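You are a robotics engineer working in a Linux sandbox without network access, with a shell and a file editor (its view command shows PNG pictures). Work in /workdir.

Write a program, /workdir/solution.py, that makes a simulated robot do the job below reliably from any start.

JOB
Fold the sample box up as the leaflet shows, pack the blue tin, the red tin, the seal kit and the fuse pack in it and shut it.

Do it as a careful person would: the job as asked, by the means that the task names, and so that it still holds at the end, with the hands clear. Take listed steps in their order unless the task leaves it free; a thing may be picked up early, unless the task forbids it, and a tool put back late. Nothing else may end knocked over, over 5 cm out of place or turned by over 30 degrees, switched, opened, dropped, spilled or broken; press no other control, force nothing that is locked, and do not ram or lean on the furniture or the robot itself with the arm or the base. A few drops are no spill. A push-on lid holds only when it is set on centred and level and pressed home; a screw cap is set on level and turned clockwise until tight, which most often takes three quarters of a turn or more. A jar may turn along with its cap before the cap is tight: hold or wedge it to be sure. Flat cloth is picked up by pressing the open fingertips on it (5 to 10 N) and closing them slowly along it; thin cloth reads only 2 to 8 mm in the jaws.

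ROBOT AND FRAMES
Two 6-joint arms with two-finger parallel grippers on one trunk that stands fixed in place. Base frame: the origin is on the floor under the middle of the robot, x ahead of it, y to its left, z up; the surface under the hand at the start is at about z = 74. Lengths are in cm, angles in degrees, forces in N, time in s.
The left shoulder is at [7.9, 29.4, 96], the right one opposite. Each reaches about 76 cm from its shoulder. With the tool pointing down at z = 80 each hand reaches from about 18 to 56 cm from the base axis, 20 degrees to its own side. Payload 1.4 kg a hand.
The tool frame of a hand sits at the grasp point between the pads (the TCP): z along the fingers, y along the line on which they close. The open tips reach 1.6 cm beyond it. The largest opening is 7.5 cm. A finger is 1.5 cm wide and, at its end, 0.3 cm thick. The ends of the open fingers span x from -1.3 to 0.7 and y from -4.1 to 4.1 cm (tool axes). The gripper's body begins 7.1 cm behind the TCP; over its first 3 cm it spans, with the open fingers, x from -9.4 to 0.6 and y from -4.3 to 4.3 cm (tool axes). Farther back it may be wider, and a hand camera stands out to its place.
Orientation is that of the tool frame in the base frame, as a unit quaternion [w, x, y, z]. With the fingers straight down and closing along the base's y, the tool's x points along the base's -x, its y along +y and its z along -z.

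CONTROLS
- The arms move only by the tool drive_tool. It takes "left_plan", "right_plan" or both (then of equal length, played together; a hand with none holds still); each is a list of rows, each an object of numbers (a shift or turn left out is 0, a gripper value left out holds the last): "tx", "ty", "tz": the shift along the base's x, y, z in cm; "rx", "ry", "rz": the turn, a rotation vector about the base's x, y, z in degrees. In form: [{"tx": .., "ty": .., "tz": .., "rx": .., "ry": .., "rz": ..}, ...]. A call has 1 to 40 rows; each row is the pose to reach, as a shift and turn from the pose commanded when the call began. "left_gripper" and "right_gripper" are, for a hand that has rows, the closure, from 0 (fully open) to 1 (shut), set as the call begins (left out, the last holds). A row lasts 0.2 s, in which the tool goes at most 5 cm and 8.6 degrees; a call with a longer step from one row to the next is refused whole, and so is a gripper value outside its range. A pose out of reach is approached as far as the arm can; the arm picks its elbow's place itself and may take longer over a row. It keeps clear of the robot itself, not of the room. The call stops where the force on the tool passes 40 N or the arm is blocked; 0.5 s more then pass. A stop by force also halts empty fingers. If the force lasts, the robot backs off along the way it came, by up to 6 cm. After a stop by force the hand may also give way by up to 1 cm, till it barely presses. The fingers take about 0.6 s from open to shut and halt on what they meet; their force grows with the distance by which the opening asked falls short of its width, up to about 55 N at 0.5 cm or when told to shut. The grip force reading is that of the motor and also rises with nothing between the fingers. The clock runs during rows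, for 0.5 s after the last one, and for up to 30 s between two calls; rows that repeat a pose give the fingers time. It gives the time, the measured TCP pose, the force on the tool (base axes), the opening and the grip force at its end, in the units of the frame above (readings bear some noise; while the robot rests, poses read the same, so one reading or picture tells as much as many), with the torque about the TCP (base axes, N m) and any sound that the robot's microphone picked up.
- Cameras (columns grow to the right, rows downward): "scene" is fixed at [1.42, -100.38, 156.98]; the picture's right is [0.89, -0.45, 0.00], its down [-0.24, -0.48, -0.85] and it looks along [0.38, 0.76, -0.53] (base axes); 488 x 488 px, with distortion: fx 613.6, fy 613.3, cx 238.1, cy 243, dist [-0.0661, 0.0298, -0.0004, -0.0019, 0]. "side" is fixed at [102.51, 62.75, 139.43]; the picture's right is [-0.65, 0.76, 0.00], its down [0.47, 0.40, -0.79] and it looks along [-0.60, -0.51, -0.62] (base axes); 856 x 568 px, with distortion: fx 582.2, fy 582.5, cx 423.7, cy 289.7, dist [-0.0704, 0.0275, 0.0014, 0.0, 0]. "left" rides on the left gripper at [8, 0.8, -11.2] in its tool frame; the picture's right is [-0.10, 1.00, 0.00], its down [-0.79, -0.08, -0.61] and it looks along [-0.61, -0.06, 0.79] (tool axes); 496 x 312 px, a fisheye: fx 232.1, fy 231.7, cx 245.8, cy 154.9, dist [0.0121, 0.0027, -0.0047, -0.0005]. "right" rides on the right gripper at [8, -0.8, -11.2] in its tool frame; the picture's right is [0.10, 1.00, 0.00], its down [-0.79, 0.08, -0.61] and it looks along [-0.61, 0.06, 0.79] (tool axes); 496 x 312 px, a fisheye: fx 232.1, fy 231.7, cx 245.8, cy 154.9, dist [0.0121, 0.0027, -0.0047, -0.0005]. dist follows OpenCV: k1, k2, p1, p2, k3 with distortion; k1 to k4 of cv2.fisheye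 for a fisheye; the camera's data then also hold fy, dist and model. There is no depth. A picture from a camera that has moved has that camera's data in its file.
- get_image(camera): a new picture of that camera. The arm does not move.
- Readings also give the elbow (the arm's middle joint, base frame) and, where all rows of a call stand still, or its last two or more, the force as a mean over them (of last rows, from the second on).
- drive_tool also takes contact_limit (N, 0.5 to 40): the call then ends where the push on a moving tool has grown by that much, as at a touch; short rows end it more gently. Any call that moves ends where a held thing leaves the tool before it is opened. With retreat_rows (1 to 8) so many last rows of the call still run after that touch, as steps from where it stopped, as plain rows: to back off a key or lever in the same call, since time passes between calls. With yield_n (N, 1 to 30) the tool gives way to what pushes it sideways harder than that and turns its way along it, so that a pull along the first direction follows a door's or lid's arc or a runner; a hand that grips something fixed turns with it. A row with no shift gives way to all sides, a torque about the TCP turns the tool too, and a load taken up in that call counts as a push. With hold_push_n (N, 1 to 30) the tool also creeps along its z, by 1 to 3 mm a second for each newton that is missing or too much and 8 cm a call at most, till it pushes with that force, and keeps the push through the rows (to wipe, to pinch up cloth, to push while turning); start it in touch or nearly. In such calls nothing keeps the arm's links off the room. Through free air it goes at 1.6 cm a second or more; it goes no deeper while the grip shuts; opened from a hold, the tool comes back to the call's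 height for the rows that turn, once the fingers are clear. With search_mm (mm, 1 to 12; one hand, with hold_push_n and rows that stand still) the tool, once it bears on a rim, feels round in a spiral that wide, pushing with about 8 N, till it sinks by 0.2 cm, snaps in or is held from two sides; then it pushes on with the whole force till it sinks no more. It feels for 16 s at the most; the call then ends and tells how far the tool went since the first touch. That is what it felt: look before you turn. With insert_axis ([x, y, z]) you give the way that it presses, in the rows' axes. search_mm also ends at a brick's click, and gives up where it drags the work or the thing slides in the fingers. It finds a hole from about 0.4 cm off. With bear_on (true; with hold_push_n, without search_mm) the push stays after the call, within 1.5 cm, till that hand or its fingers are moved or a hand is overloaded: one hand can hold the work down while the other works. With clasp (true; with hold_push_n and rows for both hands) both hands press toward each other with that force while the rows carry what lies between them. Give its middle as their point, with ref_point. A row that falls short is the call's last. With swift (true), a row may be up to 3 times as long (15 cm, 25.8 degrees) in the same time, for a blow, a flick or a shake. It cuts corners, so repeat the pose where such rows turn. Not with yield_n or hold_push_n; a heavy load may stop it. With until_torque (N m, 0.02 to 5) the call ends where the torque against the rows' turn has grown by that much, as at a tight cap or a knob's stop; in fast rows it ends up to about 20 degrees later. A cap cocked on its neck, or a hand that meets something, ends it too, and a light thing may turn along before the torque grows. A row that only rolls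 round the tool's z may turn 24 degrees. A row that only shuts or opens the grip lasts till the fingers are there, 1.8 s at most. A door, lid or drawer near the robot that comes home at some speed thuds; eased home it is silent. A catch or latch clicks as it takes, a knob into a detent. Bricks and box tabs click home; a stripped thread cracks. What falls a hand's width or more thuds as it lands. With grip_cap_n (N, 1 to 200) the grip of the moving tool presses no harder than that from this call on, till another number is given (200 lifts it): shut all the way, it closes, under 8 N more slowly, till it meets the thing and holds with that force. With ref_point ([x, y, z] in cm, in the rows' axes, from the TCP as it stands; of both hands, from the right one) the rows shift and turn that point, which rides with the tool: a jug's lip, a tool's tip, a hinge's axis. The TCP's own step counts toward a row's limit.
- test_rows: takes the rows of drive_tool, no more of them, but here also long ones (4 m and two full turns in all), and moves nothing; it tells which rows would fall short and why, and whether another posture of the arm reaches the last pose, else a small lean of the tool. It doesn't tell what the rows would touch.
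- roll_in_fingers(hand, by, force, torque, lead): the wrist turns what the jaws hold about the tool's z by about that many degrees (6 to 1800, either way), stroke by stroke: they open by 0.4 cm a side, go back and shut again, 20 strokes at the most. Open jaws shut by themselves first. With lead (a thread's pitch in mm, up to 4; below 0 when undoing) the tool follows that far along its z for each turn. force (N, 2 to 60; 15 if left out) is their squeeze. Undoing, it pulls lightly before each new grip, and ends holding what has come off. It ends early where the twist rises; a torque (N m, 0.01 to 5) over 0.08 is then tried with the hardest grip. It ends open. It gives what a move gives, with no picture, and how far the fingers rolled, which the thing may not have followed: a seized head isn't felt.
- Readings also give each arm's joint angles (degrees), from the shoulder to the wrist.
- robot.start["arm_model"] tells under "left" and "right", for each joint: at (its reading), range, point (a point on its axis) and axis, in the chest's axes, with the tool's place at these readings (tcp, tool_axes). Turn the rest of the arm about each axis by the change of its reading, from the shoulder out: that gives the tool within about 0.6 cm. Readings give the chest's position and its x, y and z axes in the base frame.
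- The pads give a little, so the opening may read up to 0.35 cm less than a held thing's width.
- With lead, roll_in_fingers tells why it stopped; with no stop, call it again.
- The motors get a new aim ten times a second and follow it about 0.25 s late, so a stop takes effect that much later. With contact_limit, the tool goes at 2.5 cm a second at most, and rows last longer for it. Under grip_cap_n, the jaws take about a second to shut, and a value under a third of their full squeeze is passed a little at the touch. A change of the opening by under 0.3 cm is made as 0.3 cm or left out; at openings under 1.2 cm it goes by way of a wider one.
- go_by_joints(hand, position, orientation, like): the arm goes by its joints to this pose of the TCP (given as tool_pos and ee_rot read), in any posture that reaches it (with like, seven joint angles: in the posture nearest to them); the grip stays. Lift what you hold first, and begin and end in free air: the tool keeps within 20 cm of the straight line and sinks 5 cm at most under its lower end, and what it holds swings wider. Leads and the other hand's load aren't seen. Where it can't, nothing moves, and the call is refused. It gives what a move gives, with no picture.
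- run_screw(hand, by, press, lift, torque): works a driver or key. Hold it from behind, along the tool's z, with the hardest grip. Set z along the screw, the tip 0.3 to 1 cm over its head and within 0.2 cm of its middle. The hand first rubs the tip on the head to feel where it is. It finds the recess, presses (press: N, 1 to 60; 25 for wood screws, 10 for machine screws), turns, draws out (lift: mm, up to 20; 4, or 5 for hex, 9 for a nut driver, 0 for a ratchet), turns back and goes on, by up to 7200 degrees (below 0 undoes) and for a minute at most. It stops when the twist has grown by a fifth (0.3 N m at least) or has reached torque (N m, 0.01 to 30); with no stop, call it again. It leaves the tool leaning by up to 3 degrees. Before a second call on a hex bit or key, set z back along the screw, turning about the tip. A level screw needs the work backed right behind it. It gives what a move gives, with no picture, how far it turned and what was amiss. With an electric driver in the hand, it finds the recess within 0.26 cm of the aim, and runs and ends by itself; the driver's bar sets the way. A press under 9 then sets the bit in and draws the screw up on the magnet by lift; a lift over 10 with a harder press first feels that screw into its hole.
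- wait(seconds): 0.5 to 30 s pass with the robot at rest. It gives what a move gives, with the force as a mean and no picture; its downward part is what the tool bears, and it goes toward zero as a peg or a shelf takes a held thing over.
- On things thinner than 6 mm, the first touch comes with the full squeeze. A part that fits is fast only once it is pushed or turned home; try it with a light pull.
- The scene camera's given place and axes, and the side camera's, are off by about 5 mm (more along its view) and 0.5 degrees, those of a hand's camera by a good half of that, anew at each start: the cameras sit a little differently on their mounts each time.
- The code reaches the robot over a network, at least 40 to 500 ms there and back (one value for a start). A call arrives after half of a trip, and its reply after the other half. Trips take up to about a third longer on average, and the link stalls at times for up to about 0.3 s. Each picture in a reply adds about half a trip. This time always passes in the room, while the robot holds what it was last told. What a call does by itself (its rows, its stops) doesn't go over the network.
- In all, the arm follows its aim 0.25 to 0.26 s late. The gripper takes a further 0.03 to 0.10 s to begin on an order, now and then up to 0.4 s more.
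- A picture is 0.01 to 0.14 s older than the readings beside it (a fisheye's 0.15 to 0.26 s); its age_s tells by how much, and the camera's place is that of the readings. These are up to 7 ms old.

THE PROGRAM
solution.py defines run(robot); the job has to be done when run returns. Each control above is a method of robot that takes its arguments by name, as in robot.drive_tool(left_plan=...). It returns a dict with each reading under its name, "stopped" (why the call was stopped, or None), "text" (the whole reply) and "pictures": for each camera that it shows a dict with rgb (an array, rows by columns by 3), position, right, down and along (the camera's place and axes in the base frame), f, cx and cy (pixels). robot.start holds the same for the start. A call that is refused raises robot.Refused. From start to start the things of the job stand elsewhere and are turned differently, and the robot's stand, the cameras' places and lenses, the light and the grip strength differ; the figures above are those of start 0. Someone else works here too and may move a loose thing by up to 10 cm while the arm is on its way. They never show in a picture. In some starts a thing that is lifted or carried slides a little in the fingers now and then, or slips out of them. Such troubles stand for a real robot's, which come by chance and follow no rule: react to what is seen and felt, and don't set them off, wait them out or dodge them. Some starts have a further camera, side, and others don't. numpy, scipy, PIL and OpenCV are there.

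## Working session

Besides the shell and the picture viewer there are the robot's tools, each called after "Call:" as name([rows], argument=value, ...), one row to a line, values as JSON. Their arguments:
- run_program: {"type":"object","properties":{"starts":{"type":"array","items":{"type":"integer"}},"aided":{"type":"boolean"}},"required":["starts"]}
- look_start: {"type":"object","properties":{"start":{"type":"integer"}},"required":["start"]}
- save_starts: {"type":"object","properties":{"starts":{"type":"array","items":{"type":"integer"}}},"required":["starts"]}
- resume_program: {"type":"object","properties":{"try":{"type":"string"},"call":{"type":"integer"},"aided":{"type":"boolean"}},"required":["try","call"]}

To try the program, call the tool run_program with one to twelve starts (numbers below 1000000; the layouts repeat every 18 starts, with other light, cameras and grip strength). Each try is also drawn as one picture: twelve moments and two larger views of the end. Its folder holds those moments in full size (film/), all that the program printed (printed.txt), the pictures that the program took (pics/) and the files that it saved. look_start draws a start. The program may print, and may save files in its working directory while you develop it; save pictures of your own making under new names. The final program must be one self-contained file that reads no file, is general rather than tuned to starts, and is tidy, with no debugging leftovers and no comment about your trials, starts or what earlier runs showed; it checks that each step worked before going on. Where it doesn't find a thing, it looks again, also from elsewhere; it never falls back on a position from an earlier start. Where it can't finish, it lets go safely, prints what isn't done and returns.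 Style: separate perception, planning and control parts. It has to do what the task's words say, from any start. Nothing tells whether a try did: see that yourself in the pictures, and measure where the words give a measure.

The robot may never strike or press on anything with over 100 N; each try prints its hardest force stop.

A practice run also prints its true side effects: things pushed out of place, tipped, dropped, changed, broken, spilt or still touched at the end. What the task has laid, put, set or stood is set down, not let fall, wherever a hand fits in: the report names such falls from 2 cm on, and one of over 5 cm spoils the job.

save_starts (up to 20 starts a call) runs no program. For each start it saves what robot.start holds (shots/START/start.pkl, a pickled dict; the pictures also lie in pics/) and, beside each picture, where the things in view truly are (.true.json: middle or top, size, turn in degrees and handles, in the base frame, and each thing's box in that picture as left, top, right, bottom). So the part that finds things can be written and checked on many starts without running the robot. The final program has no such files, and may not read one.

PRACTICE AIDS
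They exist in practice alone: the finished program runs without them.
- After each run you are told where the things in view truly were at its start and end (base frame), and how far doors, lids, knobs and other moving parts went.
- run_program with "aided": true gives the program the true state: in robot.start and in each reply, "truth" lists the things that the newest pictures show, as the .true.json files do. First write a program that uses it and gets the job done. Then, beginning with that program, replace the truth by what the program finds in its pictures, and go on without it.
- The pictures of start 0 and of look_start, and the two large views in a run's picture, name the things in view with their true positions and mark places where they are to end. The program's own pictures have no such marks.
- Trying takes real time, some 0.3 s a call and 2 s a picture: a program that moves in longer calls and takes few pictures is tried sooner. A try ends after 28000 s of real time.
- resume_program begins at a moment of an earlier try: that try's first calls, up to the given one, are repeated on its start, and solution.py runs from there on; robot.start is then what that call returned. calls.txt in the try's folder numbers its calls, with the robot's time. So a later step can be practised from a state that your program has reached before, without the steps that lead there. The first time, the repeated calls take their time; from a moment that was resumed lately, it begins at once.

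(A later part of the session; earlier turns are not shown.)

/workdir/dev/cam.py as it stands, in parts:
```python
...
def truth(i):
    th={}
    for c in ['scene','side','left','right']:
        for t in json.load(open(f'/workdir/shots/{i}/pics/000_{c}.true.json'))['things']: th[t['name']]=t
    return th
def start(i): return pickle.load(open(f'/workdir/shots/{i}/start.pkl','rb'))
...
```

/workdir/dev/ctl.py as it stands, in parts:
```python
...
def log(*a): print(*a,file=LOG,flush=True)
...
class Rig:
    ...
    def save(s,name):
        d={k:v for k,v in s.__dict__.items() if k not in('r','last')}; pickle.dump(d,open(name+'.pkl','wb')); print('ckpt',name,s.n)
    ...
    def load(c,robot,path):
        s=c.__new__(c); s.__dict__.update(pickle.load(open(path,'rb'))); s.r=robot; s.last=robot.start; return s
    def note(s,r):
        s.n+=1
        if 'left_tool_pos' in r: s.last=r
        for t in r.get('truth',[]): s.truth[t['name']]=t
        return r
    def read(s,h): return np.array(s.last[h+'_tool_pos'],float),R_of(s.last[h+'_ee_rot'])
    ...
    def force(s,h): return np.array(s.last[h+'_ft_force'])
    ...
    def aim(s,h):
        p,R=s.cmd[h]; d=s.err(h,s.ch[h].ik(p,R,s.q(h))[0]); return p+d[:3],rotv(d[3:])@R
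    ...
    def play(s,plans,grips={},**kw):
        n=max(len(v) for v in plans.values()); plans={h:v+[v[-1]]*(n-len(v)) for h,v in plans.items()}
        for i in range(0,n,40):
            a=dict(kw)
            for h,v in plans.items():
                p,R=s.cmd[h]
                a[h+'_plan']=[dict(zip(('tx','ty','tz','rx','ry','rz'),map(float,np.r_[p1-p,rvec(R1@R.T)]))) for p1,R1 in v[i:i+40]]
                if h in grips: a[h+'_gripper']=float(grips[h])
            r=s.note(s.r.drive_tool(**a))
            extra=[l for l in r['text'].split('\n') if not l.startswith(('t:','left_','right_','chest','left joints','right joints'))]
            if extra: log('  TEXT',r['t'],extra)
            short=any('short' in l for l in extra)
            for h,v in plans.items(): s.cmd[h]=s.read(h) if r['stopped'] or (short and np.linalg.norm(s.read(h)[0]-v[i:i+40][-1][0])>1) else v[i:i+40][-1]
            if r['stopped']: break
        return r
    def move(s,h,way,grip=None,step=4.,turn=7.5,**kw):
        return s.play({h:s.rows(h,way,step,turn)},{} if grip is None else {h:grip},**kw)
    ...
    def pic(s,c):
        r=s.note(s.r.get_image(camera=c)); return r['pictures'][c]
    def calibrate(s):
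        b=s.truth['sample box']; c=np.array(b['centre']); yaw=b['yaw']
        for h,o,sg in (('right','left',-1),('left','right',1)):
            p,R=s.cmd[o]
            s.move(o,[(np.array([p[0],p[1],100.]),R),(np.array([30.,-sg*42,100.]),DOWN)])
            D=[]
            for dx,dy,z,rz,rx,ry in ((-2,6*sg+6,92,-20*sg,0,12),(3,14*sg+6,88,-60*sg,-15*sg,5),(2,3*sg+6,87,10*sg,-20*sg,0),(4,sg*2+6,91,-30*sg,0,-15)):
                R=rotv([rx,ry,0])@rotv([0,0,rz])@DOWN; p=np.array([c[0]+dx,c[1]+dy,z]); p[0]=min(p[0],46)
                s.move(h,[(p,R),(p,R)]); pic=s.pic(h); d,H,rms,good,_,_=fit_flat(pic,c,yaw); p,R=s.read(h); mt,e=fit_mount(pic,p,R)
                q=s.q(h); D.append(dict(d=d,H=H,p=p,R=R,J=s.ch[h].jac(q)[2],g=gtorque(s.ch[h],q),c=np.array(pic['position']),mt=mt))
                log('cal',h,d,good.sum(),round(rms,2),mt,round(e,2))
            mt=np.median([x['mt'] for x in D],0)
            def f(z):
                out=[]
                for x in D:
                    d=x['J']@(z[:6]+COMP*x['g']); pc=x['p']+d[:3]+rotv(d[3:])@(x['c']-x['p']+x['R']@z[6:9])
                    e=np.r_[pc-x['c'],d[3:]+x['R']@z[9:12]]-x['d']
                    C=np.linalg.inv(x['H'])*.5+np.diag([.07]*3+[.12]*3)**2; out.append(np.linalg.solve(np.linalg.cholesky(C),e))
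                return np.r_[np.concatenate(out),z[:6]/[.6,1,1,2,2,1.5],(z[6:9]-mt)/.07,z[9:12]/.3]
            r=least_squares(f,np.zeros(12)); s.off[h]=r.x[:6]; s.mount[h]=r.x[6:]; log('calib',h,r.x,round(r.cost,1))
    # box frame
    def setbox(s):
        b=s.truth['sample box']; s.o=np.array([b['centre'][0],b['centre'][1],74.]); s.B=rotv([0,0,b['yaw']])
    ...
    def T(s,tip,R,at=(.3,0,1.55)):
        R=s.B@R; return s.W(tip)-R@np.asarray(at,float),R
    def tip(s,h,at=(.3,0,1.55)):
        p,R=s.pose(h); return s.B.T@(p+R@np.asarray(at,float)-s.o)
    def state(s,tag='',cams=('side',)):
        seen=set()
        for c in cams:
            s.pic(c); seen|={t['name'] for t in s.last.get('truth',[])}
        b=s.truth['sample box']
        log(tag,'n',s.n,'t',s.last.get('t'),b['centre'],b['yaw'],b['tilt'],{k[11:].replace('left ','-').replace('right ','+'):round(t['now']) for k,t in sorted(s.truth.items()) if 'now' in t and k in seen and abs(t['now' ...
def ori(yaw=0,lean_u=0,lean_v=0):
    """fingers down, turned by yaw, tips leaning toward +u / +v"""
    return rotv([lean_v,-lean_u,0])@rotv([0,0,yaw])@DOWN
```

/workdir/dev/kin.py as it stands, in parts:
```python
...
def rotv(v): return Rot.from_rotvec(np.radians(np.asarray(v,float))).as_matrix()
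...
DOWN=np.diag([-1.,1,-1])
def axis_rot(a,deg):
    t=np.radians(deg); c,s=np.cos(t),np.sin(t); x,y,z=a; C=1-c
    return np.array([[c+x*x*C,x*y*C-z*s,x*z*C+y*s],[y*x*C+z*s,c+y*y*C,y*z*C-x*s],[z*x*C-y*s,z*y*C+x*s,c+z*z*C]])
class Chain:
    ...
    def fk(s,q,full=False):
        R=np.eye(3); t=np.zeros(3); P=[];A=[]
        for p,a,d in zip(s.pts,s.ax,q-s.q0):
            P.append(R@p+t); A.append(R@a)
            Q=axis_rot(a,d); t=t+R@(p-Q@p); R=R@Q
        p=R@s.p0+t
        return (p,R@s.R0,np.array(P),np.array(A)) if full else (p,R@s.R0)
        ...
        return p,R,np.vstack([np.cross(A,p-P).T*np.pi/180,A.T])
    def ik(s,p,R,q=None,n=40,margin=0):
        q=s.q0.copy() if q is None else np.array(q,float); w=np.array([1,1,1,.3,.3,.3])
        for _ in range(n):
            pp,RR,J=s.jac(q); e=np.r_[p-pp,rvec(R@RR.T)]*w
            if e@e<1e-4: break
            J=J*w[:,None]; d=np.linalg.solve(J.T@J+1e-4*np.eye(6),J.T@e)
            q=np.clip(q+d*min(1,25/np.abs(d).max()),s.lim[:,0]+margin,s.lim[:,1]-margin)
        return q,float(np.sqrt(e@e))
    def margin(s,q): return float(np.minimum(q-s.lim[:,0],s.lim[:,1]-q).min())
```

View /workdir/view/a.png

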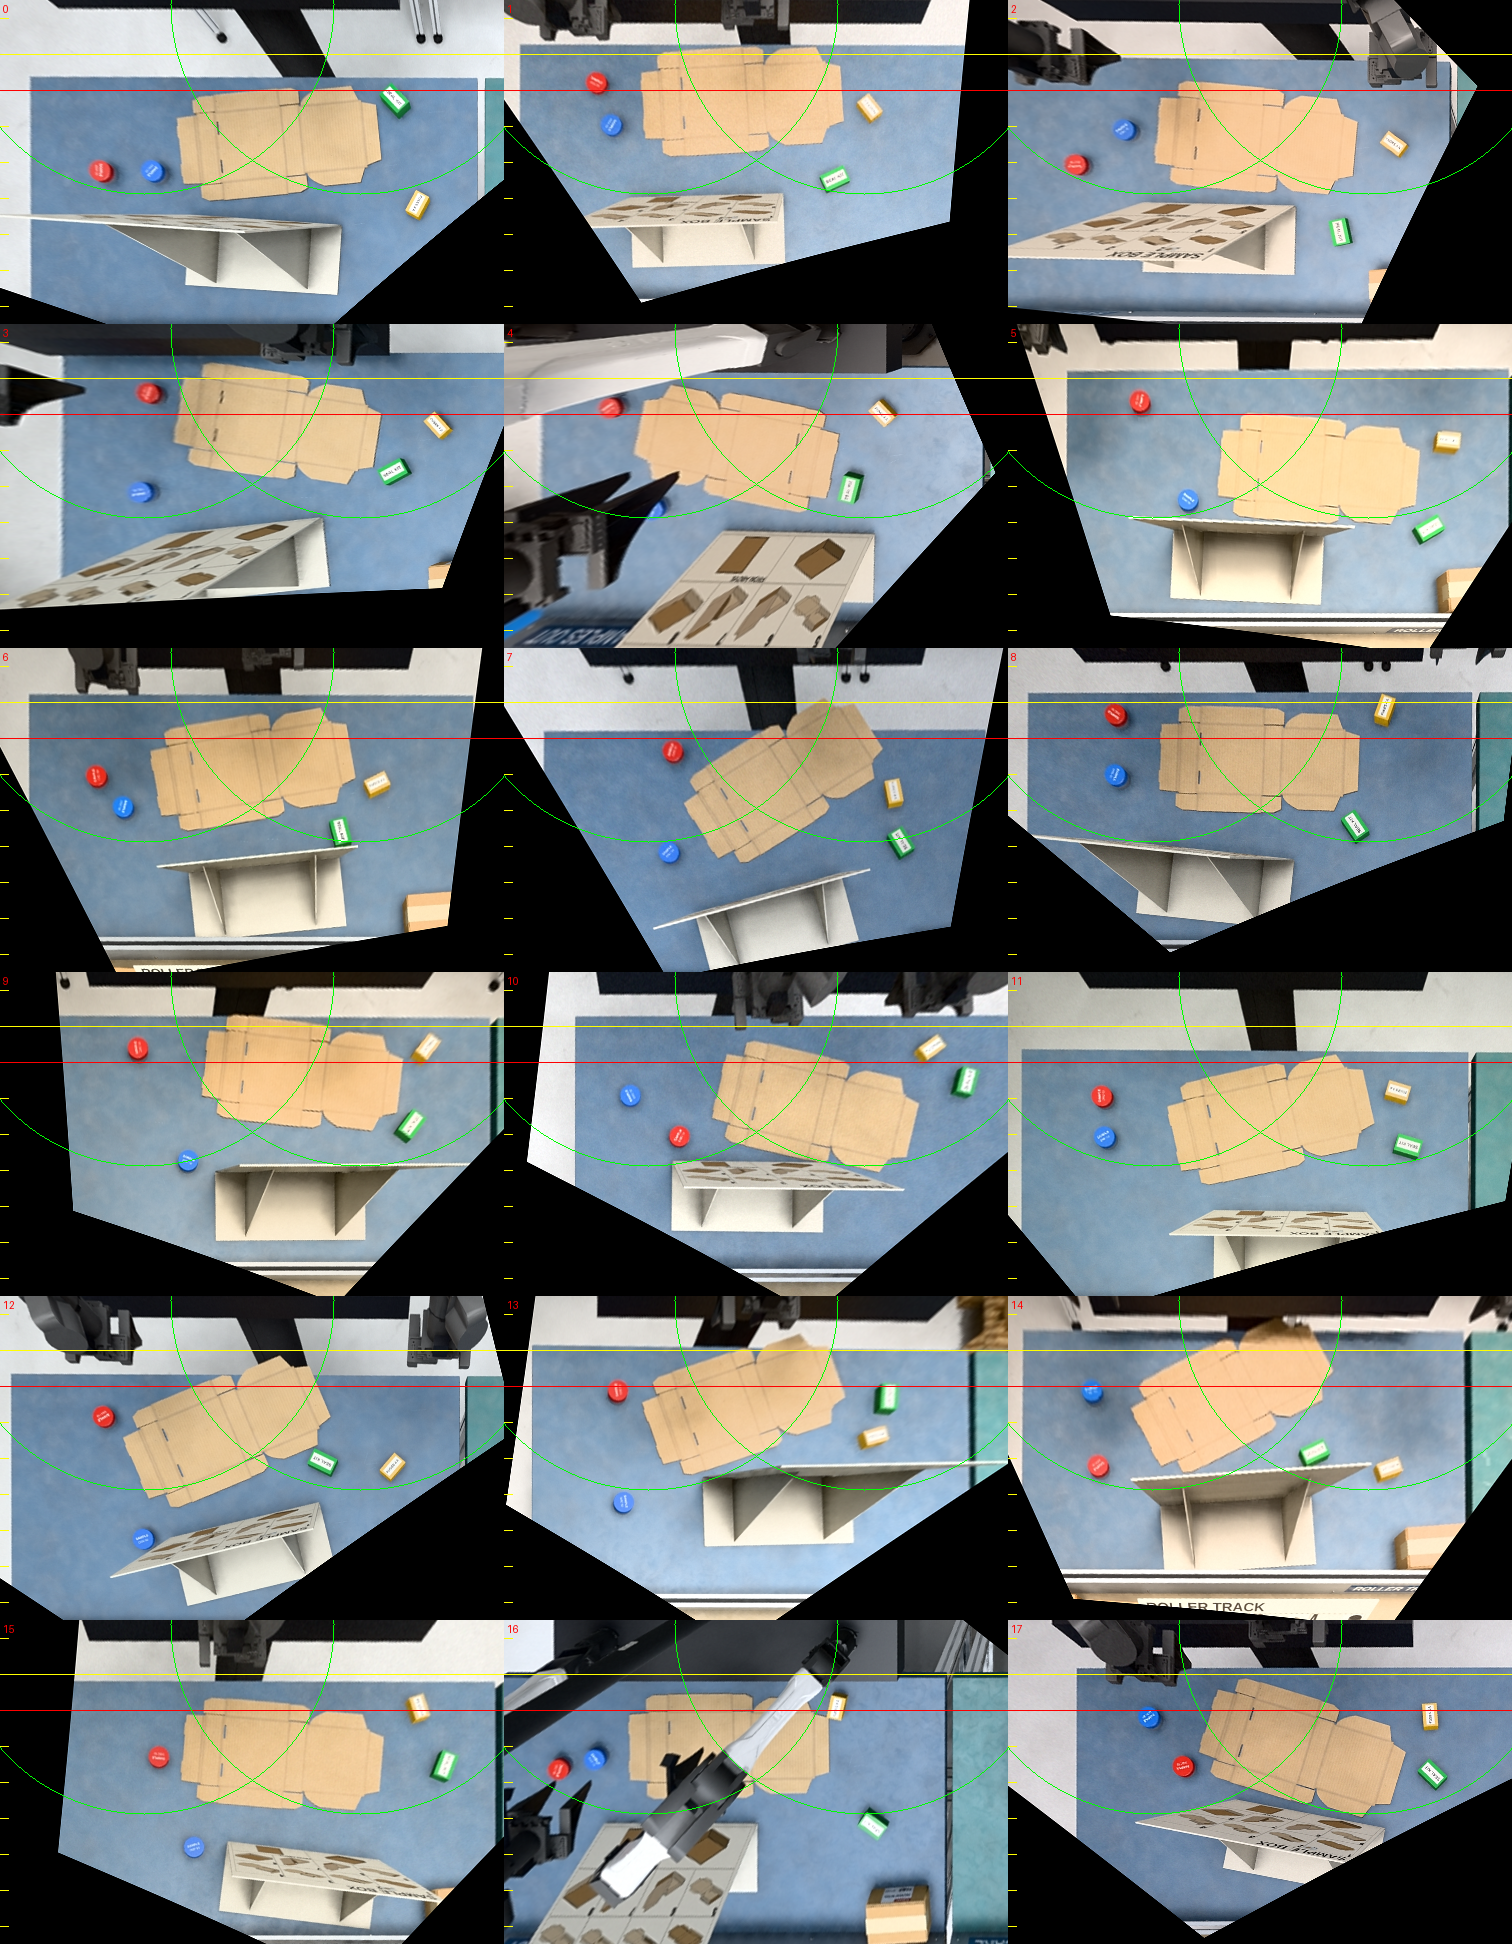

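```bash
cd /workdir; python3 - <<'E'
s=open('dev/kin.py').read()
a=s.index('    def ik(s'); b=s.index('    def margin')
s=s[:a]+'''    def prep(s):
        P=s.pts; s.head0=np.arctan2(*(P[1]-P[0])[1::-1]); f=np.array([np.cos(s.head0),np.sin(s.head0),0])
        w=P[5]+s.ax[5]*((P[4]-P[5])@s.ax[5]); s.wrist=s.R0.T@(w-s.p0)
        links=np.array([P[2]-P[1],P[3]-P[2],w-P[3]]); s.len=np.linalg.norm(links,axis=1); s.a0=np.arctan2(links@f,links[:,2])%(2*np.pi)
        s.a0[0]=np.arctan2(links[0]@f,links[0,2]); s.r0=(P[1]-P[0])@f
    def ik(s,p,R,q=None):
        if not hasattr(s,'wrist'): s.prep()
        w=p+R@s.wrist-s.pts[0]; head=np.arctan2(w[1],w[0]); f=np.array([np.cos(head),np.sin(head),0])
        a3=np.arctan2(R[:,2]@f,R[2,2])%(2*np.pi); l1,l2,l3=s.len
        r=w@f-s.r0-l3*np.sin(a3); z=w[2]+s.pts[0,2]-s.pts[1,2]-l3*np.cos(a3); d=np.hypot(r,z)
        bend=np.arccos(np.clip((d*d-l1*l1-l2*l2)/(2*l1*l2),-1,1)); a1=np.arctan2(r,z)-np.arctan2(l2*np.sin(bend),l1+l2*np.cos(bend))
        A=np.array([a1,a1+bend,a3])-s.a0; dq=np.degrees(np.r_[((head-s.head0+np.pi)%(2*np.pi)-np.pi)*s.ax[0,2],A[0],np.diff(A),0,0])
        M=(axis_rot(s.ax[0],dq[0])@axis_rot(s.ax[1],dq[1:4].sum())).T@R@s.R0.T
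        ang=lambda a,b,n:np.degrees(np.arctan2(np.cross(a,b)@n,a@b))
        dq[4]=ang(s.ax[5],M@s.ax[5],s.ax[4]); dq[5]=ang(M.T@s.ax[4],s.ax[4],s.ax[5])
        q=s.q0+dq; q[5]=(q[5]+180)%360-180
        return q,max(0,d-l1-l2)
'''+s[b:]
open('dev/kin.py','w').write(s)
s=open('dev/ctl.py').read()
s=s.replace("""            for dx,dy,z,rz,rx,ry in ((-2,6*sg+6,92,-20*sg,0,12),(3,14*sg+6,88,-60*sg,-15*sg,5),(2,3*sg+6,87,10*sg,-20*sg,0),(4,sg*2+6,91,-30*sg,0,-15)):
                R=rotv([rx,ry,0])@rotv([0,0,rz])@DOWN; p=np.array([c[0]+dx,c[1]+dy,z]); p[0]=min(p[0],46)""",
"""            for dx,dy,z,rz,rx,ry in ((-1,6*sg+6,90,-10*sg,0,0),(0,4*sg+6,88,-80*sg,-15*sg,0),(2,5*sg+6,86,10*sg,-20*sg,0),(4,sg*2+6,90,-30*sg,0,-15)):
                R=rotv([rx,ry,0])@rotv([0,0,rz])@DOWN; p=np.array([c[0]+dx,c[1]+dy,z])
                while s.ch[h].margin(s.ch[h].ik(p,R)[0])<6: p+=[-.7,.5*sg,-.1]""")
s=s.replace("""            p,R=s.cmd[o]
            s.move(o,[(np.array([p[0],p[1],100.]),R),(np.array([30.,-sg*42,100.]),DOWN)])""","""            s.park(o)""")
s=s.replace("    def calibrate(s):","""    def park(s,h):
        p,R=s.aim(h); sg=1 if h=='left' else -1
        s.move(h,[(np.array([p[0],p[1],max(p[2],88)]),R),(np.array([30.,sg*38,95.]),DOWN)])
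    def calibrate(s):""")
s=s.replace("s.mount[h]=r.x[6:]; log('calib',h,r.x,round(r.cost,1))","s.mount[h]=r.x[6:]; log('calib',h,r.x,round(r.cost,1))\n        s.park(h)")
s=s.replace("log('cal',h,d,good.sum(),round(rms,2),mt,round(e,2))","")
s=s.replace("""    def state(s,tag='',cams=('side',)):
        seen=set()
""","""    def state(s,tag='',cams=()):
        seen={t['name'] for t in s.last.get('truth',[])}
""")
s=s.replace("if extra: log('  TEXT',r['t'],extra)","if extra: log('  TEXT',r['t'],[l.replace('hand out of reach, approached as far as the arm can','SHORT')[:170] for l in extra])")
s=s.replace("short=any('short' in l for l in extra)","short=any('out of reach' in l for l in extra)")
s=s.replace("s.cmd[h]=s.read(h) if r['stopped'] or (short and np.linalg.norm(s.read(h)[0]-v[i:i+40][-1][0])>1) else v[i:i+40][-1]","s.cmd[h]=s.read(h) if r['stopped'] or h+' hand out of reach' in r['text'] else v[i:i+40][-1]")
s=s.replace("if r['stopped']: break","if r['stopped'] or short: break")
open('dev/ctl.py','w').write(s)
E
python3 - <<'E'
import sys; sys.path.insert(0,'/workdir/dev')
from cam import *; from kin import *
for h in('left','right'):
    ch=Chain(start(8),h); rng=np.random.default_rng(0)
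    for _ in range(3):
        q=ch.q0+rng.uniform(-25,25,6); print(np.round(ch.ik(*ch.fk(q))[0]-q,2))
E
cat > solution.py <<'E'
import sys; sys.path.insert(0,'/workdir/dev')
from ctl import *
def touch(g,h,uv,R,at=(.3,0,1.55),z0=.9,z1=-1.2):
    for z in np.arange(z0,z1,-.3):
        g.move(h,[g.T([*uv,z],R,at)]); log('  touch',h,round(z,2),g.tip(h,at),g.force(h))
def run(robot):
    g=Rig(robot); g.calibrate(); g.setbox(); g.save('cal')
    RL=ori(-80,0,-20); atL=(0,0,1.45)
    g.move('left',[g.T([0,18,12],RL,atL),g.T([0,18,3],RL,atL)],grip=1)
    touch(g,'left',(0,18),RL,atL,z1=-1.3)
    R=ori(90,8,20); at=(0,3.8,1.45)
    g.move('right',[g.T([-15.6,-4,14],R,at),g.T([-15.6,-4,3],R,at)],grip=0)
    touch(g,'right',(-15.6,-4),R,at,z1=-.5)
    g.state('down',('side','right'))
    for u in (-15,-14.6,-14.2,-13.8):
        g.move('right',[g.T([u,-4,0],R,at)]); log(u,g.tip('right',at),g.force('right'))
    g.state('pushed')
    for a in (5,10,20,30,45,60,75,90):
        r=4.15; t=np.radians(a)
        g.move('right',[g.T([-9.65-r*np.cos(t),-4,4.9*np.sin(t)*.85],R,at)],step=.4); log(a,g.tip('right',at),g.force('right')); g.state()
    g.state('90',('side','right'))
    for a in (90,110,130,150):
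        t=np.radians(a); g.move('right',[g.T([-9.65-4.1*np.cos(t),-4,4.1*np.sin(t)+.2],R,at)],step=.6); log(a,g.tip('right',at),g.force('right')); g.state()
        g.move('right',[g.T([-13.5,-4,4.2],R,at)],step=1); g.state(' released')
    g.note(robot.wait(seconds=20)); g.state('later')
E
```

```text
[-0.09  0.   -0.01  0.01 -0.08 -0.04]
[-0.09  0.    0.    0.01  0.05 -0.07]
[-0.09  0.   -0.    0.01 -0.04 -0.07]
[-0.01 -0.01  0.02 -0.05 -0.01 -0.02]
[-0.01 -0.01  0.   -0.04  0.   -0.02]
[-0.01 -0.01  0.01 -0.04 -0.   -0.02]
```

Call:
run_program(starts=[8], aided=true)

```text
start 8: the program ran to its end; ended at 121 s after 59 calls; force stops 0; side effects: sample box lid is still touched; picture: runs/005_start8/film.png
truly, at the start (base frame, cm): sample box middle [36.0, -8.8, 74.1], turned -2.0 degrees; blue tin middle [41.6, -39.4, 74.9], turned -21.0 degrees; sample box inside top [36.0, -8.6, 74.3], turned -2.0 degrees; red tin middle [25.1, -39.5, 74.9], turned -125.0 degrees; seal kit middle [55.2, 25.8, 74.9], turned -145.0 degrees; fuse pack middle [23.4, 33.8, 74.9], turned 161.0 degrees; sample box wall top middle [35.6, -23.2, 74.1], turned to -0.0 degrees (shut 90.0, open 0.0); sample box front wall middle [35.7, -20.4, 74.1], turned to -0.0 degrees (shut 90.0, open 0.0); sample box inner wall middle [35.5, -26.0, 74.1], turned to 0.0 degrees (shut 90.0, open 0.0); sample box left front ear middle [23.6, -20.2, 74.1], turned to -0.0 degrees (shut 90.0, open 0.0); sample box right front ear middle [47.8, -20.9, 74.1], turned to -0.0 degrees (shut 90.0, open 0.0); sample box left side middle [23.9, -8.4, 74.1], turned to 0.0 degrees (shut 90.0, open 0.0); sample box right side middle [48.1, -9.2, 74.1], turned to 0.0 degrees (shut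 90.0, open 0.0); sample box lid flap middle [37.1, 24.5, 74.1], turned to 0.0 degrees (shut 90.0, open 0.0); sample box back wall middle [36.4, 2.8, 74.1], turned to -0.0 degrees (shut 90.0, open 0.0); sample box left back ear middle [24.3, 3.1, 74.1], turned to 0.0 degrees (shut 90.0, open 0.0)
truly, at the end (base frame, cm): sample box middle [36.0, -8.8, 74.2], turned -2.0 degrees; blue tin middle [41.6, -39.4, 74.9], turned -21.0 degrees; sample box inside top [36.0, -8.6, 74.3], turned -2.0 degrees; red tin middle [25.1, -39.5, 74.9], turned -125.0 degrees; seal kit middle [55.2, 25.8, 74.9], turned -145.0 degrees; fuse pack middle [23.4, 33.8, 74.9], turned 161.0 degrees; sample box lid middle [36.8, 13.9, 74.1], turned to 0.0 degrees (shut 90.0, open 0.0); sample box back wall middle [36.4, 2.8, 74.1], turned to -0.0 degrees (shut 90.0, open 0.0); sample box left side middle [23.9, -8.4, 74.2], turned to 0.0 degrees (shut 90.0, open 0.0); sample box left front ear middle [23.6, -20.2, 74.2], turned to -0.0 degrees (shut 90.0, open 0.0); sample box right lid wing middle [47.9, 13.9, 74.2], turned to 0.0 degrees (shut 90.0, open 0.0); sample box left lid wing middle [25.7, 14.6, 74.2], turned to 0.0 degrees (shut 90.0, open 0.0); sample box front wall middle [35.7, -20.4, 74.1], turned to -0.0 degrees (shut 90.0, open 0.0); sample box right back ear middle [48.5, 2.4, 74.1], turned to -0.0 degrees (shut 90.0, open 0.0); sample box left back ear middle [24.3, 3.1, 74.2], turned to -0.0 degrees (shut 90.0, open 0.0); sample box lid flap middle [37.1, 24.5, 74.1], turned to 0.0 degrees (shut 90.0, open 0.0)
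truly, parts that move: sample box wall top turns from 90 (shut) to 0 (open) degrees: -0 at the start, -0 to -0 on the way, 0 at the end; sample box front wall turns from 90 (shut) to 0 (open) degrees: -0 at the start, -0 to -0 on the way, -0 at the end; sample box inner wall turns from 90 (shut) to 0 (open) degrees: 0 at the start, 0 to 0 on the way, 0 at the end; sample box left front ear turns from 90 (shut) to 0 (open) degrees: -0 at the start, -0 to -0 on the way, -0 at the end; sample box right front ear turns from 90 (shut) to 0 (open) degrees: -0 at the start, -0 to -0 on the way, -0 at the end; sample box left side turns from 90 (shut) to 0 (open) degrees: 0 at the start, 0 to 0 on the way, 0 at the end; sample box right side turns from 90 (shut) to 0 (open) degrees: 0 at the start, 0 to 0 on the way, -0 at the end; sample box lid flap turns from 90 (shut) to 0 (open) degrees: 0 at the start, 0 to 0 on the way, 0 at the end
ckpt cal 19
```

```bash
cd /workdir; d=$(ls -dt runs/* | head -1); cat $d/log.txt; ls $d/pics | grep png | tr '\n' ' '
```

```text
calib right [ 0.81 -0.6  -0.38  0.11  2.28 -0.15 -0.06 -0.4   0.05 -0.06  0.21 -0.07] 6.5
calib left [ 0.75 -2.    1.87 -2.76  0.94 -0.86 -0.1  -0.25  0.21  0.15  0.27 -0.02] 14.3
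  touch left 0.9 [ 0.17 18.08  1.1 ] [-4.3  2.1  1.8]
  touch left 0.6 [ 0.16 18.04  0.75] [ 0.9 -0.7  3. ]
  touch left 0.3 [ 0.21 18.06  0.7 ] [-0.9  0.   2.8]
  touch left 0.0 [ 0.2  18.07  0.69] [0.4 1.1 3.1]
  touch left -0.3 [ 0.21 18.06  0.67] [-1.9  1.7  5.2]
  touch left -0.6 [ 0.2  18.06  0.65] [-2.6  1.9  7.5]
  touch left -0.9 [ 0.19 18.04  0.62] [-4.   2.5 10.2]
  touch left -1.2 [ 0.19 18.04  0.62] [-3.1  2.5 10.7]
  touch right 0.9 [-15.51  -4.01   1.05] [ 0.4 -0.1  2.8]
  touch right 0.6 [-15.51  -4.     0.75] [0.6 0.7 1.2]
  touch right 0.3 [-15.52  -4.     0.55] [-0.7 -0.3  5. ]
  touch right 0.0 [-15.51  -4.01   0.52] [-1.8 -2.2 11.4]
  touch right -0.3 [-15.52  -4.01   0.5 ] [-3.3 -4.2 16.7]
down n 36 t 61.1 [36.0, -8.8, 74.2] -2.0 0 {}
-15 [-15.37  -4.1    0.5 ] [-5.  -2.8 11.9]
-14.6 [-15.33  -4.12   0.49] [-3.9 -3.4 10.3]
-14.2 [-15.28  -4.09   0.48] [-4.7 -2.5 12.2]
-13.8 [-15.25  -4.12   0.5 ] [ 0.2  0.5 11. ]
pushed n 40 t 67.1 [36.0, -8.8, 74.2] -2.0 0 {}
5 [-15.25  -4.11   0.53] [-1.3  0.8  2.5]
 n 41 t 68.2 [36.0, -8.8, 74.2] -2.0 0 {}
10 [-15.08  -4.21   0.53] [0.4 1.1 0. ]
 n 42 t 69.3 [36.0, -8.8, 74.2] -2.0 0 {}
20 [-13.92  -3.94   1.23] [-0.2  0.2 -2.3]
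 n 43 t 70.7 [36.0, -8.8, 74.2] -2.0 0 {}
30 [-13.56  -3.95   1.86] [-0.7  0.5 -2. ]
 n 44 t 72.1 [36.0, -8.8, 74.2] -2.0 0 {}
45 [-12.8   -4.04   2.66] [-0.7  0.7 -1.3]
 n 45 t 73.6 [36.0, -8.8, 74.2] -2.0 0 {}
60 [-11.97  -4.15   3.33] [-2.5  0.6 -1.5]
 n 46 t 75.2 [36.0, -8.8, 74.2] -2.0 0 {}
75 [-10.77  -4.03   4.02] [-3.8 -0.7  0.1]
 n 47 t 76.8 [36.0, -8.8, 74.2] -2.0 0 {}
90 [-9.67 -4.    4.19] [-3.8 -1.5  0.1]
 n 48 t 78.3 [36.0, -8.8, 74.2] -2.0 0 {}
90 n 50 t 78.3 [36.0, -8.8, 74.2] -2.0 0 {}
90 [-9.7  -4.    4.19] [-1.7 -0.4  0.1]
 n 51 t 80.8 [36.0, -8.8, 74.2] -2.0 0 {}
 released n 52 t 82.5 [36.0, -8.8, 74.2] -2.0 0 {}
110 [-8.31 -3.96  4.02] [-3.3 -0.7  0.6]
 n 53 t 85.3 [36.0, -8.8, 74.2] -2.0 0 {}
 released n 54 t 87.5 [36.0, -8.8, 74.2] -2.0 0 {}
130 [-7.08 -4.03  3.31] [-2.7 -0.4  0.4]
 n 55 t 90.9 [36.0, -8.8, 74.2] -2.0 0 {}
 released n 56 t 93.2 [36.0, -8.8, 74.2] -2.0 0 {}
150 [-6.16 -4.01  2.26] [-0.5  2.  -1.9]
 n 57 t 96.8 [36.0, -8.8, 74.2] -2.0 0 {}
 released n 58 t 99.4 [36.0, -8.8, 74.2] -2.0 0 {}
later n 59 t 120.3 [36.0, -8.8, 74.2] -2.0 0 {}
000_left.png 000_right.png 000_scene.png 000_side.png 003_right.png 006_right.png 008_right.png 011_right.png 015_left.png 017_left.png 020_left.png 022_left.png 044_side.png 045_right.png 060_side.png 062_right.png 
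```

```bash
cd /workdir; cat > solution.py <<'E'
import sys; sys.path.insert(0,'/workdir/dev')
from ctl import *
def run(robot):
    g=Rig.load(robot,'/workdir/runs/005_start8/cal.pkl')
    RL=ori(-80,0,-15); atL=(.6,0,1.6)
    g.move('left',[g.T([0,18,12],RL,atL),g.T([0,18,2],RL,atL)],grip=1)
    g.move('left',[g.T([0,18,-1.3],RL,atL)],step=1); log(g.tip('left',atL),g.force('left'))
    R=ori(90,12,5); at=(.6,3.8,1.6)
    g.move('right',[g.T([-15.1,-4,14],R,at),g.T([-15.1,-4,2],R,at)],grip=0)
    g.move('right',[g.T([-15.1,-4,-.2],R,at)],step=.7); log(g.tip('right',at),g.force('right'))
    g.state('down',('side',))
    for u,z in ((-12.6,-.2),(-12.6,0),(-12.6,.2),(-12.6,.5),(-12.6,1),(-12.4,1.6),(-12.2,2.4),(-11.8,3.2),(-10.8,3.8),(-9.6,4.)):
        g.move('right',[g.T([u,-4,z],R,at)],step=.4); g.state(f'{u} {z} {g.tip("right",at)} {g.force("right")}')
    g.state('90',('scene',))
    for a in (90,110,130,150):
        t=np.radians(a); g.move('right',[g.T([-9.65-4.1*np.cos(t),-4,4.1*np.sin(t)+.2],R,at)],step=.6); g.state(f'{a} {g.tip("right",at)} {g.force("right")}')
        g.move('right',[g.T([-13.5,-4,4.2],R,at)],step=1); g.state(' released')
    g.note(robot.wait(seconds=20)); g.state('later')
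E
cat > dev/l.sh <<'E'
d=$(ls -dt /workdir/runs/* | head -1); echo $d; cat $d/log.txt | cut -c1-${1:-260}; ls $d/pics | grep png | grep -v ^000 | sed 's/.png//' | tr '\n' ' '
E
```

```text
(no output)
```

Call:
resume_program(try="005_start8", call=19, aided=true)

```text
start 8: the program ran to its end; ended at 106 s after 25 calls; force stops 0; side effects: sample box lid is still touched; picture: runs/006_start8/film.png
truly, at the start (base frame, cm): sample box middle [36.0, -8.8, 74.1], turned -2.0 degrees; blue tin middle [41.6, -39.4, 74.9], turned -21.0 degrees; sample box inside top [36.0, -8.6, 74.3], turned -2.0 degrees; red tin middle [25.1, -39.5, 74.9], turned -125.0 degrees; seal kit middle [55.2, 25.8, 74.9], turned -145.0 degrees; fuse pack middle [23.4, 33.8, 74.9], turned 161.0 degrees; sample box wall top middle [35.6, -23.2, 74.1], turned to -0.0 degrees (shut 90.0, open 0.0); sample box front wall middle [35.7, -20.4, 74.1], turned to -0.0 degrees (shut 90.0, open 0.0); sample box inner wall middle [35.5, -26.0, 74.1], turned to 0.0 degrees (shut 90.0, open 0.0); sample box left front ear middle [23.6, -20.2, 74.1], turned to -0.0 degrees (shut 90.0, open 0.0); sample box right front ear middle [47.8, -20.9, 74.1], turned to -0.0 degrees (shut 90.0, open 0.0); sample box left side middle [23.9, -8.4, 74.1], turned to 0.0 degrees (shut 90.0, open 0.0); sample box right side middle [48.1, -9.2, 74.1], turned to 0.0 degrees (shut 90.0, open 0.0); sample box lid flap middle [37.1, 24.5, 74.1], turned to 0.0 degrees (shut 90.0, open 0.0); sample box back wall middle [36.4, 2.8, 74.1], turned to -0.0 degrees (shut 90.0, open 0.0); sample box left back ear middle [24.3, 3.1, 74.1], turned to 0.0 degrees (shut 90.0, open 0.0)
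truly, at the end (base frame, cm): sample box middle [36.4, -8.9, 74.2], turned -1.0 degrees; blue tin middle [41.6, -39.4, 74.9], turned -21.0 degrees; sample box inside top [36.4, -8.7, 74.3], turned -1.0 degrees; red tin middle [25.1, -39.5, 74.9], turned -125.0 degrees; seal kit middle [55.2, 25.8, 74.9], turned -145.0 degrees; fuse pack middle [23.4, 33.8, 74.9], turned 161.0 degrees; sample box lid middle [36.8, 13.8, 74.1], turned to 0.0 degrees (shut 90.0, open 0.0); sample box back wall middle [36.6, 2.7, 74.1], turned to -0.0 degrees (shut 90.0, open 0.0); sample box left side middle [24.3, -8.7, 74.1], turned to -0.0 degrees (shut 90.0, open 0.0); sample box left front ear middle [24.1, -20.4, 74.2], turned to 0.0 degrees (shut 90.0, open 0.0); sample box right lid wing middle [48.0, 13.9, 74.2], turned to 0.0 degrees (shut 90.0, open 0.0); sample box left lid wing middle [25.7, 14.4, 74.2], turned to 0.0 degrees (shut 90.0, open 0.0); sample box right back ear middle [48.7, 2.4, 74.2], turned to -0.0 degrees (shut 90.0, open 0.0); sample box left back ear middle [24.5, 2.9, 74.2], turned to 0.0 degrees (shut 90.0, open 0.0); sample box front wall middle [36.2, -20.5, 74.1], turned to -0.0 degrees (shut 90.0, open 0.0); sample box lid flap middle [37.1, 24.5, 74.1], turned to 0.0 degrees (shut 90.0, open 0.0)
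truly, parts that move: sample box wall top turns from 90 (shut) to 0 (open) degrees: -0 at the start, -0 to -0 on the way, -0 at the end; sample box front wall turns from 90 (shut) to 0 (open) degrees: -0 at the start, -0 to -0 on the way, -0 at the end; sample box inner wall turns from 90 (shut) to 0 (open) degrees: 0 at the start, 0 to 0 on the way, 0 at the end; sample box left front ear turns from 90 (shut) to 0 (open) degrees: -0 at the start, -0 to -0 on the way, 0 at the end; sample box right front ear turns from 90 (shut) to 0 (open) degrees: -0 at the start, -0 to -0 on the way, -0 at the end; sample box left side turns from 90 (shut) to 0 (open) degrees: 0 at the start, 0 to 0 on the way, -0 at the end; sample box right side turns from 90 (shut) to 0 (open) degrees: 0 at the start, 0 to 0 on the way, -0 at the end; sample box lid flap turns from 90 (shut) to 0 (open) degrees: 0 at the start, 0 to 0 on the way, 0 at the end
```

```bash
sh /workdir/dev/l.sh
```

```text
/workdir/runs/006_start8
[ 0.18 17.94  0.32] [-1.8  1.3  8. ]
[-15.13  -3.84   0.19] [-0.6 -0.9  6.8]
down n 24 t 49.2 [36.0, -8.8, 74.2] -2.0 0 {}
-12.6 -0.2 [-14.96  -3.96   0.15] [-7.2  0.6  6.4] n 25 t 52.2 [36.0, -8.8, 74.2] -2.0 0 {}
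-12.6 0 [-14.31  -4.16   0.17] [-3.4  0.   4.5] n 26 t 53.4 [36.1, -8.8, 74.2] -2.0 0 {}
-12.6 0.2 [-14.3   -4.16   0.19] [-3.5  0.6 -1.4] n 27 t 54.5 [36.1, -8.8, 74.2] -2.0 0 {}
-12.6 0.5 [-13.94  -4.36   0.23] [-2.7  0.4 -1.3] n 28 t 55.7 [36.4, -8.9, 74.2] -1.0 0 {}
-12.6 1 [-13.19  -4.14   0.85] [-0.8 -0.2 -1.3] n 29 t 57.0 [36.4, -8.9, 74.2] -1.0 0 {}
-12.4 1.6 [-12.75  -3.99   1.4 ] [-3.2 -0.7 -3.7] n 30 t 58.4 [36.4, -8.9, 74.2] -1.0 0 {}
-12.2 2.4 [-12.54  -4.01   2.16] [ 0.6  0.3 -1.2] n 31 t 59.9 [36.4, -8.9, 74.2] -1.0 0 {}
-11.8 3.2 [-12.09  -4.04   3.06] [ 2.3  4.  -3.1] n 32 t 61.5 [36.4, -8.9, 74.2] -1.0 0 {}
-10.8 3.8 [-11.02  -4.1    3.64] [-0.8  0.2 -1.3] n 33 t 63.1 [36.4, -8.9, 74.2] -1.0 0 {}
-9.6 4.0 [-9.63 -4.02  4.04] [-5.3 -2.   0.5] n 34 t 64.8 [36.4, -8.9, 74.2] -1.0 0 {}
90 n 35 t 64.8 [36.4, -8.9, 74.2] -1.0 0 {}
90 [-9.75 -4.12  4.12] [-1.   0.4 -1.6] n 36 t 66.5 [36.4, -8.9, 74.2] -1.0 0 {}
 released n 37 t 68.3 [36.4, -8.9, 74.2] -1.0 0 {}
110 [-8.34 -4.02  4.06] [-2.9  0.   2.6] n 38 t 71.0 [36.4, -8.9, 74.2] -1.0 0 {}
 released n 39 t 73.2 [36.4, -8.9, 74.2] -1.0 0 {}
130 [-7.16 -4.05  3.41] [-2.9 -0.6  0. ] n 40 t 76.5 [36.4, -8.9, 74.2] -1.0 0 {}
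 released n 41 t 78.8 [36.4, -8.9, 74.2] -1.0 0 {}
150 [-6.31 -4.06  2.32] [ 2.   0.2 -0.7] n 42 t 82.4 [36.4, -8.9, 74.2] -1.0 0 {}
 released n 43 t 84.9 [36.4, -8.9, 74.2] -1.0 0 {}
later n 44 t 105.9 [36.4, -8.9, 74.2] -1.0 0 {}
032_side 045_scene 
```

```bash
cd /workdir; cat > solution.py <<'E'
import sys; sys.path.insert(0,'/workdir/dev')
from ctl import *
def run(robot):
    g=Rig.load(robot,'/workdir/runs/005_start8/cal.pkl')
    RL=ori(-60,-5,-25); atL=(.6,0,1.6)
    g.move('left',[g.T([6,1,12],RL,atL),g.T([6,1,2],RL,atL)],grip=1)
    g.move('left',[g.T([6,1,-2.3],RL,atL)],step=1); log(g.tip('left',atL),g.force('left'))
    R=ori(90,20,10); at=(.6,3.8,1.6); v=-2
    g.move('right',[g.T([-15.1,v,14],R,at),g.T([-15.1,v,2],R,at)],grip=0)
    g.move('right',[g.T([-15.1,v,-.2],R,at)],step=.7); log(g.tip('right',at),g.force('right'))
    g.state('down',('side',))
    for u,z in ((-11,-.2),(-11,0),(-11,.2),(-11,.5),(-11,1),(-11,1.6),(-11,2.4),(-11,3.2),(-10.8,3.8),(-9.6,4.)):
        g.move('right',[g.T([u,v,z],R,at)],step=.4); g.state(f'{u} {z} {g.tip("right",at)} {g.force("right")}')
        if z==.2: g.pic('right')
    g.state('90',('scene',))
    if g.truth['sample box left side']['now']<10: return
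    for a in (90,110,130,150):
        t=np.radians(a); g.move('right',[g.T([-9.65-4.1*np.cos(t),v,4.1*np.sin(t)+.2],R,at)],step=.6); g.state(f'{a} {g.tip("right",at)} {g.force("right")}')
        g.move('right',[g.T([-13.5,v,4.2],R,at)],step=1); g.state(' released')
    g.note(robot.wait(seconds=20)); g.state('later')
E
```

```text
(no output)
```

Call:
resume_program(try="005_start8", call=19, aided=true)

```text
start 8: the program ran to its end; ended at 66 s after 17 calls; force stops 0; side effects: sample box is still touched; picture: runs/007_start8/film.png
truly, at the start (base frame, cm): sample box middle [36.0, -8.8, 74.1], turned -2.0 degrees; blue tin middle [41.6, -39.4, 74.9], turned -21.0 degrees; sample box inside top [36.0, -8.6, 74.3], turned -2.0 degrees; red tin middle [25.1, -39.5, 74.9], turned -125.0 degrees; seal kit middle [55.2, 25.8, 74.9], turned -145.0 degrees; fuse pack middle [23.4, 33.8, 74.9], turned 161.0 degrees; sample box wall top middle [35.6, -23.2, 74.1], turned to -0.0 degrees (shut 90.0, open 0.0); sample box front wall middle [35.7, -20.4, 74.1], turned to -0.0 degrees (shut 90.0, open 0.0); sample box inner wall middle [35.5, -26.0, 74.1], turned to 0.0 degrees (shut 90.0, open 0.0); sample box left front ear middle [23.6, -20.2, 74.1], turned to -0.0 degrees (shut 90.0, open 0.0); sample box right front ear middle [47.8, -20.9, 74.1], turned to -0.0 degrees (shut 90.0, open 0.0); sample box left side middle [23.9, -8.4, 74.1], turned to 0.0 degrees (shut 90.0, open 0.0); sample box right side middle [48.1, -9.2, 74.1], turned to 0.0 degrees (shut 90.0, open 0.0); sample box lid flap middle [37.1, 24.5, 74.1], turned to 0.0 degrees (shut 90.0, open 0.0); sample box back wall middle [36.4, 2.8, 74.1], turned to -0.0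 degrees (shut 90.0, open 0.0); sample box left back ear middle [24.3, 3.1, 74.1], turned to 0.0 degrees (shut 90.0, open 0.0)
truly, at the end (base frame, cm): sample box middle [36.1, -8.9, 74.1], turned -2.0 degrees; blue tin middle [41.6, -39.4, 74.9], turned -21.0 degrees; sample box inside top [36.1, -8.7, 74.3], turned -2.0 degrees; red tin middle [25.1, -39.5, 74.9], turned -125.0 degrees; seal kit middle [55.2, 25.8, 74.9], turned -145.0 degrees; fuse pack middle [23.4, 33.8, 74.9], turned 161.0 degrees; sample box right side middle [48.2, -9.3, 74.2], turned to 0.0 degrees (shut 90.0, open 0.0); sample box left side middle [24.0, -8.5, 74.2], turned to 0.0 degrees (shut 90.0, open 0.0); sample box right back ear middle [48.5, 2.3, 74.2], turned to 0.0 degrees (shut 90.0, open 0.0); sample box back wall middle [36.4, 2.7, 74.1], turned to 0.0 degrees (shut 90.0, open 0.0); sample box left front ear middle [23.6, -20.2, 74.2], turned to 0.0 degrees (shut 90.0, open 0.0); sample box front wall middle [35.7, -20.5, 74.2], turned to 0.0 degrees (shut 90.0, open 0.0); sample box right front ear middle [47.8, -21.0, 74.2], turned to 0.0 degrees (shut 90.0, open 0.0); sample box wall top middle [35.6, -23.3, 74.2], turned to -0.0 degrees (shut 90.0, open 0.0); sample box left back ear middle [24.4, 3.1, 74.2], turned to 0.0 degrees (shut 90.0, open 0.0); sample box inner wall middle [35.5, -26.0, 74.2], turned to -0.0 degrees (shut 90.0, open 0.0)
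truly, parts that move: sample box wall top turns from 90 (shut) to 0 (open) degrees: -0 at the start, -0 to -0 on the way, -0 at the end; sample box front wall turns from 90 (shut) to 0 (open) degrees: -0 at the start, -0 to -0 on the way, 0 at the end; sample box inner wall turns from 90 (shut) to 0 (open) degrees: 0 at the start, 0 to 0 on the way, -0 at the end; sample box left front ear turns from 90 (shut) to 0 (open) degrees: -0 at the start, -0 to -0 on the way, 0 at the end; sample box right front ear turns from 90 (shut) to 0 (open) degrees: -0 at the start, -0 to -0 on the way, 0 at the end; sample box left side turns from 90 (shut) to 0 (open) degrees: 0 at the start, 0 to 0 on the way, 0 at the end; sample box right side turns from 90 (shut) to 0 (open) degrees: 0 at the start, 0 to 0 on the way, 0 at the end; sample box lid flap turns from 90 (shut) to 0 (open) degrees: 0 at the start, 0 to 0 on the way, 0 at the end
```

```bash
sh /workdir/dev/l.sh
```

```text
/workdir/runs/007_start8
[6.14 0.89 0.39] [-4.7  4.4  7. ]
  TEXT 47.8 ["right SHORT: row 15 (row 15: the arm would meet the robot's body; short by 1.0 cm and 0.0 degrees)"]
  TEXT 49.0 ["right SHORT: row 1 (row 1: the arm would meet the robot's body; short by 0.6 cm and 0.0 degrees)"]
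[-15.13  -1.75   7.18] [0.6 0.2 1.1]
down n 24 t 49.0 [36.1, -8.9, 74.1] -2.0 0 {}
  TEXT 50.8 ["right SHORT: row 1 (row 1: the arm would meet the robot's body; short by 0.4 cm and 0.0 degrees)"]
-11 -0.2 [-15.13  -1.75   7.17] [0.4 0.  2.2] n 25 t 50.8 [36.1, -8.9, 74.1] -2.0 0 {}
  TEXT 52.0 ["right SHORT: row 1 (row 1: the arm would meet the robot's body; short by 0.3 cm and 0.0 degrees)"]
-11 0 [-15.17  -1.87   7.02] [-0.6 -1.8  0.4] n 26 t 52.0 [36.1, -8.9, 74.1] -2.0 0 {}
  TEXT 53.1 ["right SHORT: row 1 (row 1: the arm would meet the robot's body; short by 0.4 cm and 0.0 degrees)"]
-11 0.2 [-15.16  -1.88   7.02] [-1.3 -0.6  0.4] n 27 t 53.1 [36.1, -8.9, 74.1] -2.0 0 {}
  TEXT 54.9 ["right SHORT: row 1 (row 1: the arm would meet the robot's body; short by 0.4 cm and 0.0 degrees)"]
-11 0.5 [-15.16  -1.88   7.02] [-0.2 -0.5  0.7] n 29 t 54.9 [36.1, -8.9, 74.1] -2.0 0 {}
  TEXT 56.1 ["right SHORT: row 1 (row 1: the arm would meet the robot's body; short by 0.4 cm and 0.0 degrees)"]
-11 1 [-15.16  -1.88   7.01] [-0.4 -0.4  0.3] n 30 t 56.1 [36.1, -8.9, 74.1] -2.0 0 {}
  TEXT 57.3 ["right SHORT: row 1 (row 1: the arm would meet the robot's body; short by 0.4 cm and 0.0 degrees)"]
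-11 1.6 [-15.17  -1.88   7.01] [ 0.3 -0.7  0.6] n 31 t 57.3 [36.1, -8.9, 74.1] -2.0 0 {}
  TEXT 58.5 ["right SHORT: row 1 (row 1: the arm would meet the robot's body; short by 0.3 cm and 0.0 degrees)"]
-11 2.4 [-15.12  -1.88   6.88] [-0.6 -0.1  1.2] n 32 t 58.5 [36.1, -8.9, 74.1] -2.0 0 {}
-11 3.2 [-11.06  -2.21   3.15] [-4.  -3.2  1.7] n 33 t 62.2 [36.1, -8.9, 74.1] -2.0 0 {}
-10.8 3.8 [-10.86  -2.29   3.44] [ 0.   0.8 -1.3] n 34 t 63.6 [36.1, -8.9, 74.1] -2.0 0 {}
-9.6 4.0 [-9.56 -2.14  3.97] [-0.8  0.2  1.6] n 35 t 65.3 [36.1, -8.9, 74.1] -2.0 0 {}
90 n 36 t 65.3 [36.1, -8.9, 74.1] -2.0 0 {}
032_side 037_right 047_scene 
```

```bash
cd /workdir; sed -i "s#g=Rig.load(robot,'/workdir/runs/005_start8/cal.pkl')#g=Rig(robot); g.calibrate(); g.setbox(); g.save('cal')#; s/R=ori(90,20,10)/R=ori(90,15,10)/; s/g.T(\[6,1,-2.3\]/g.T([6,1,-3]/" solution.py
```

```text
(no output)
```

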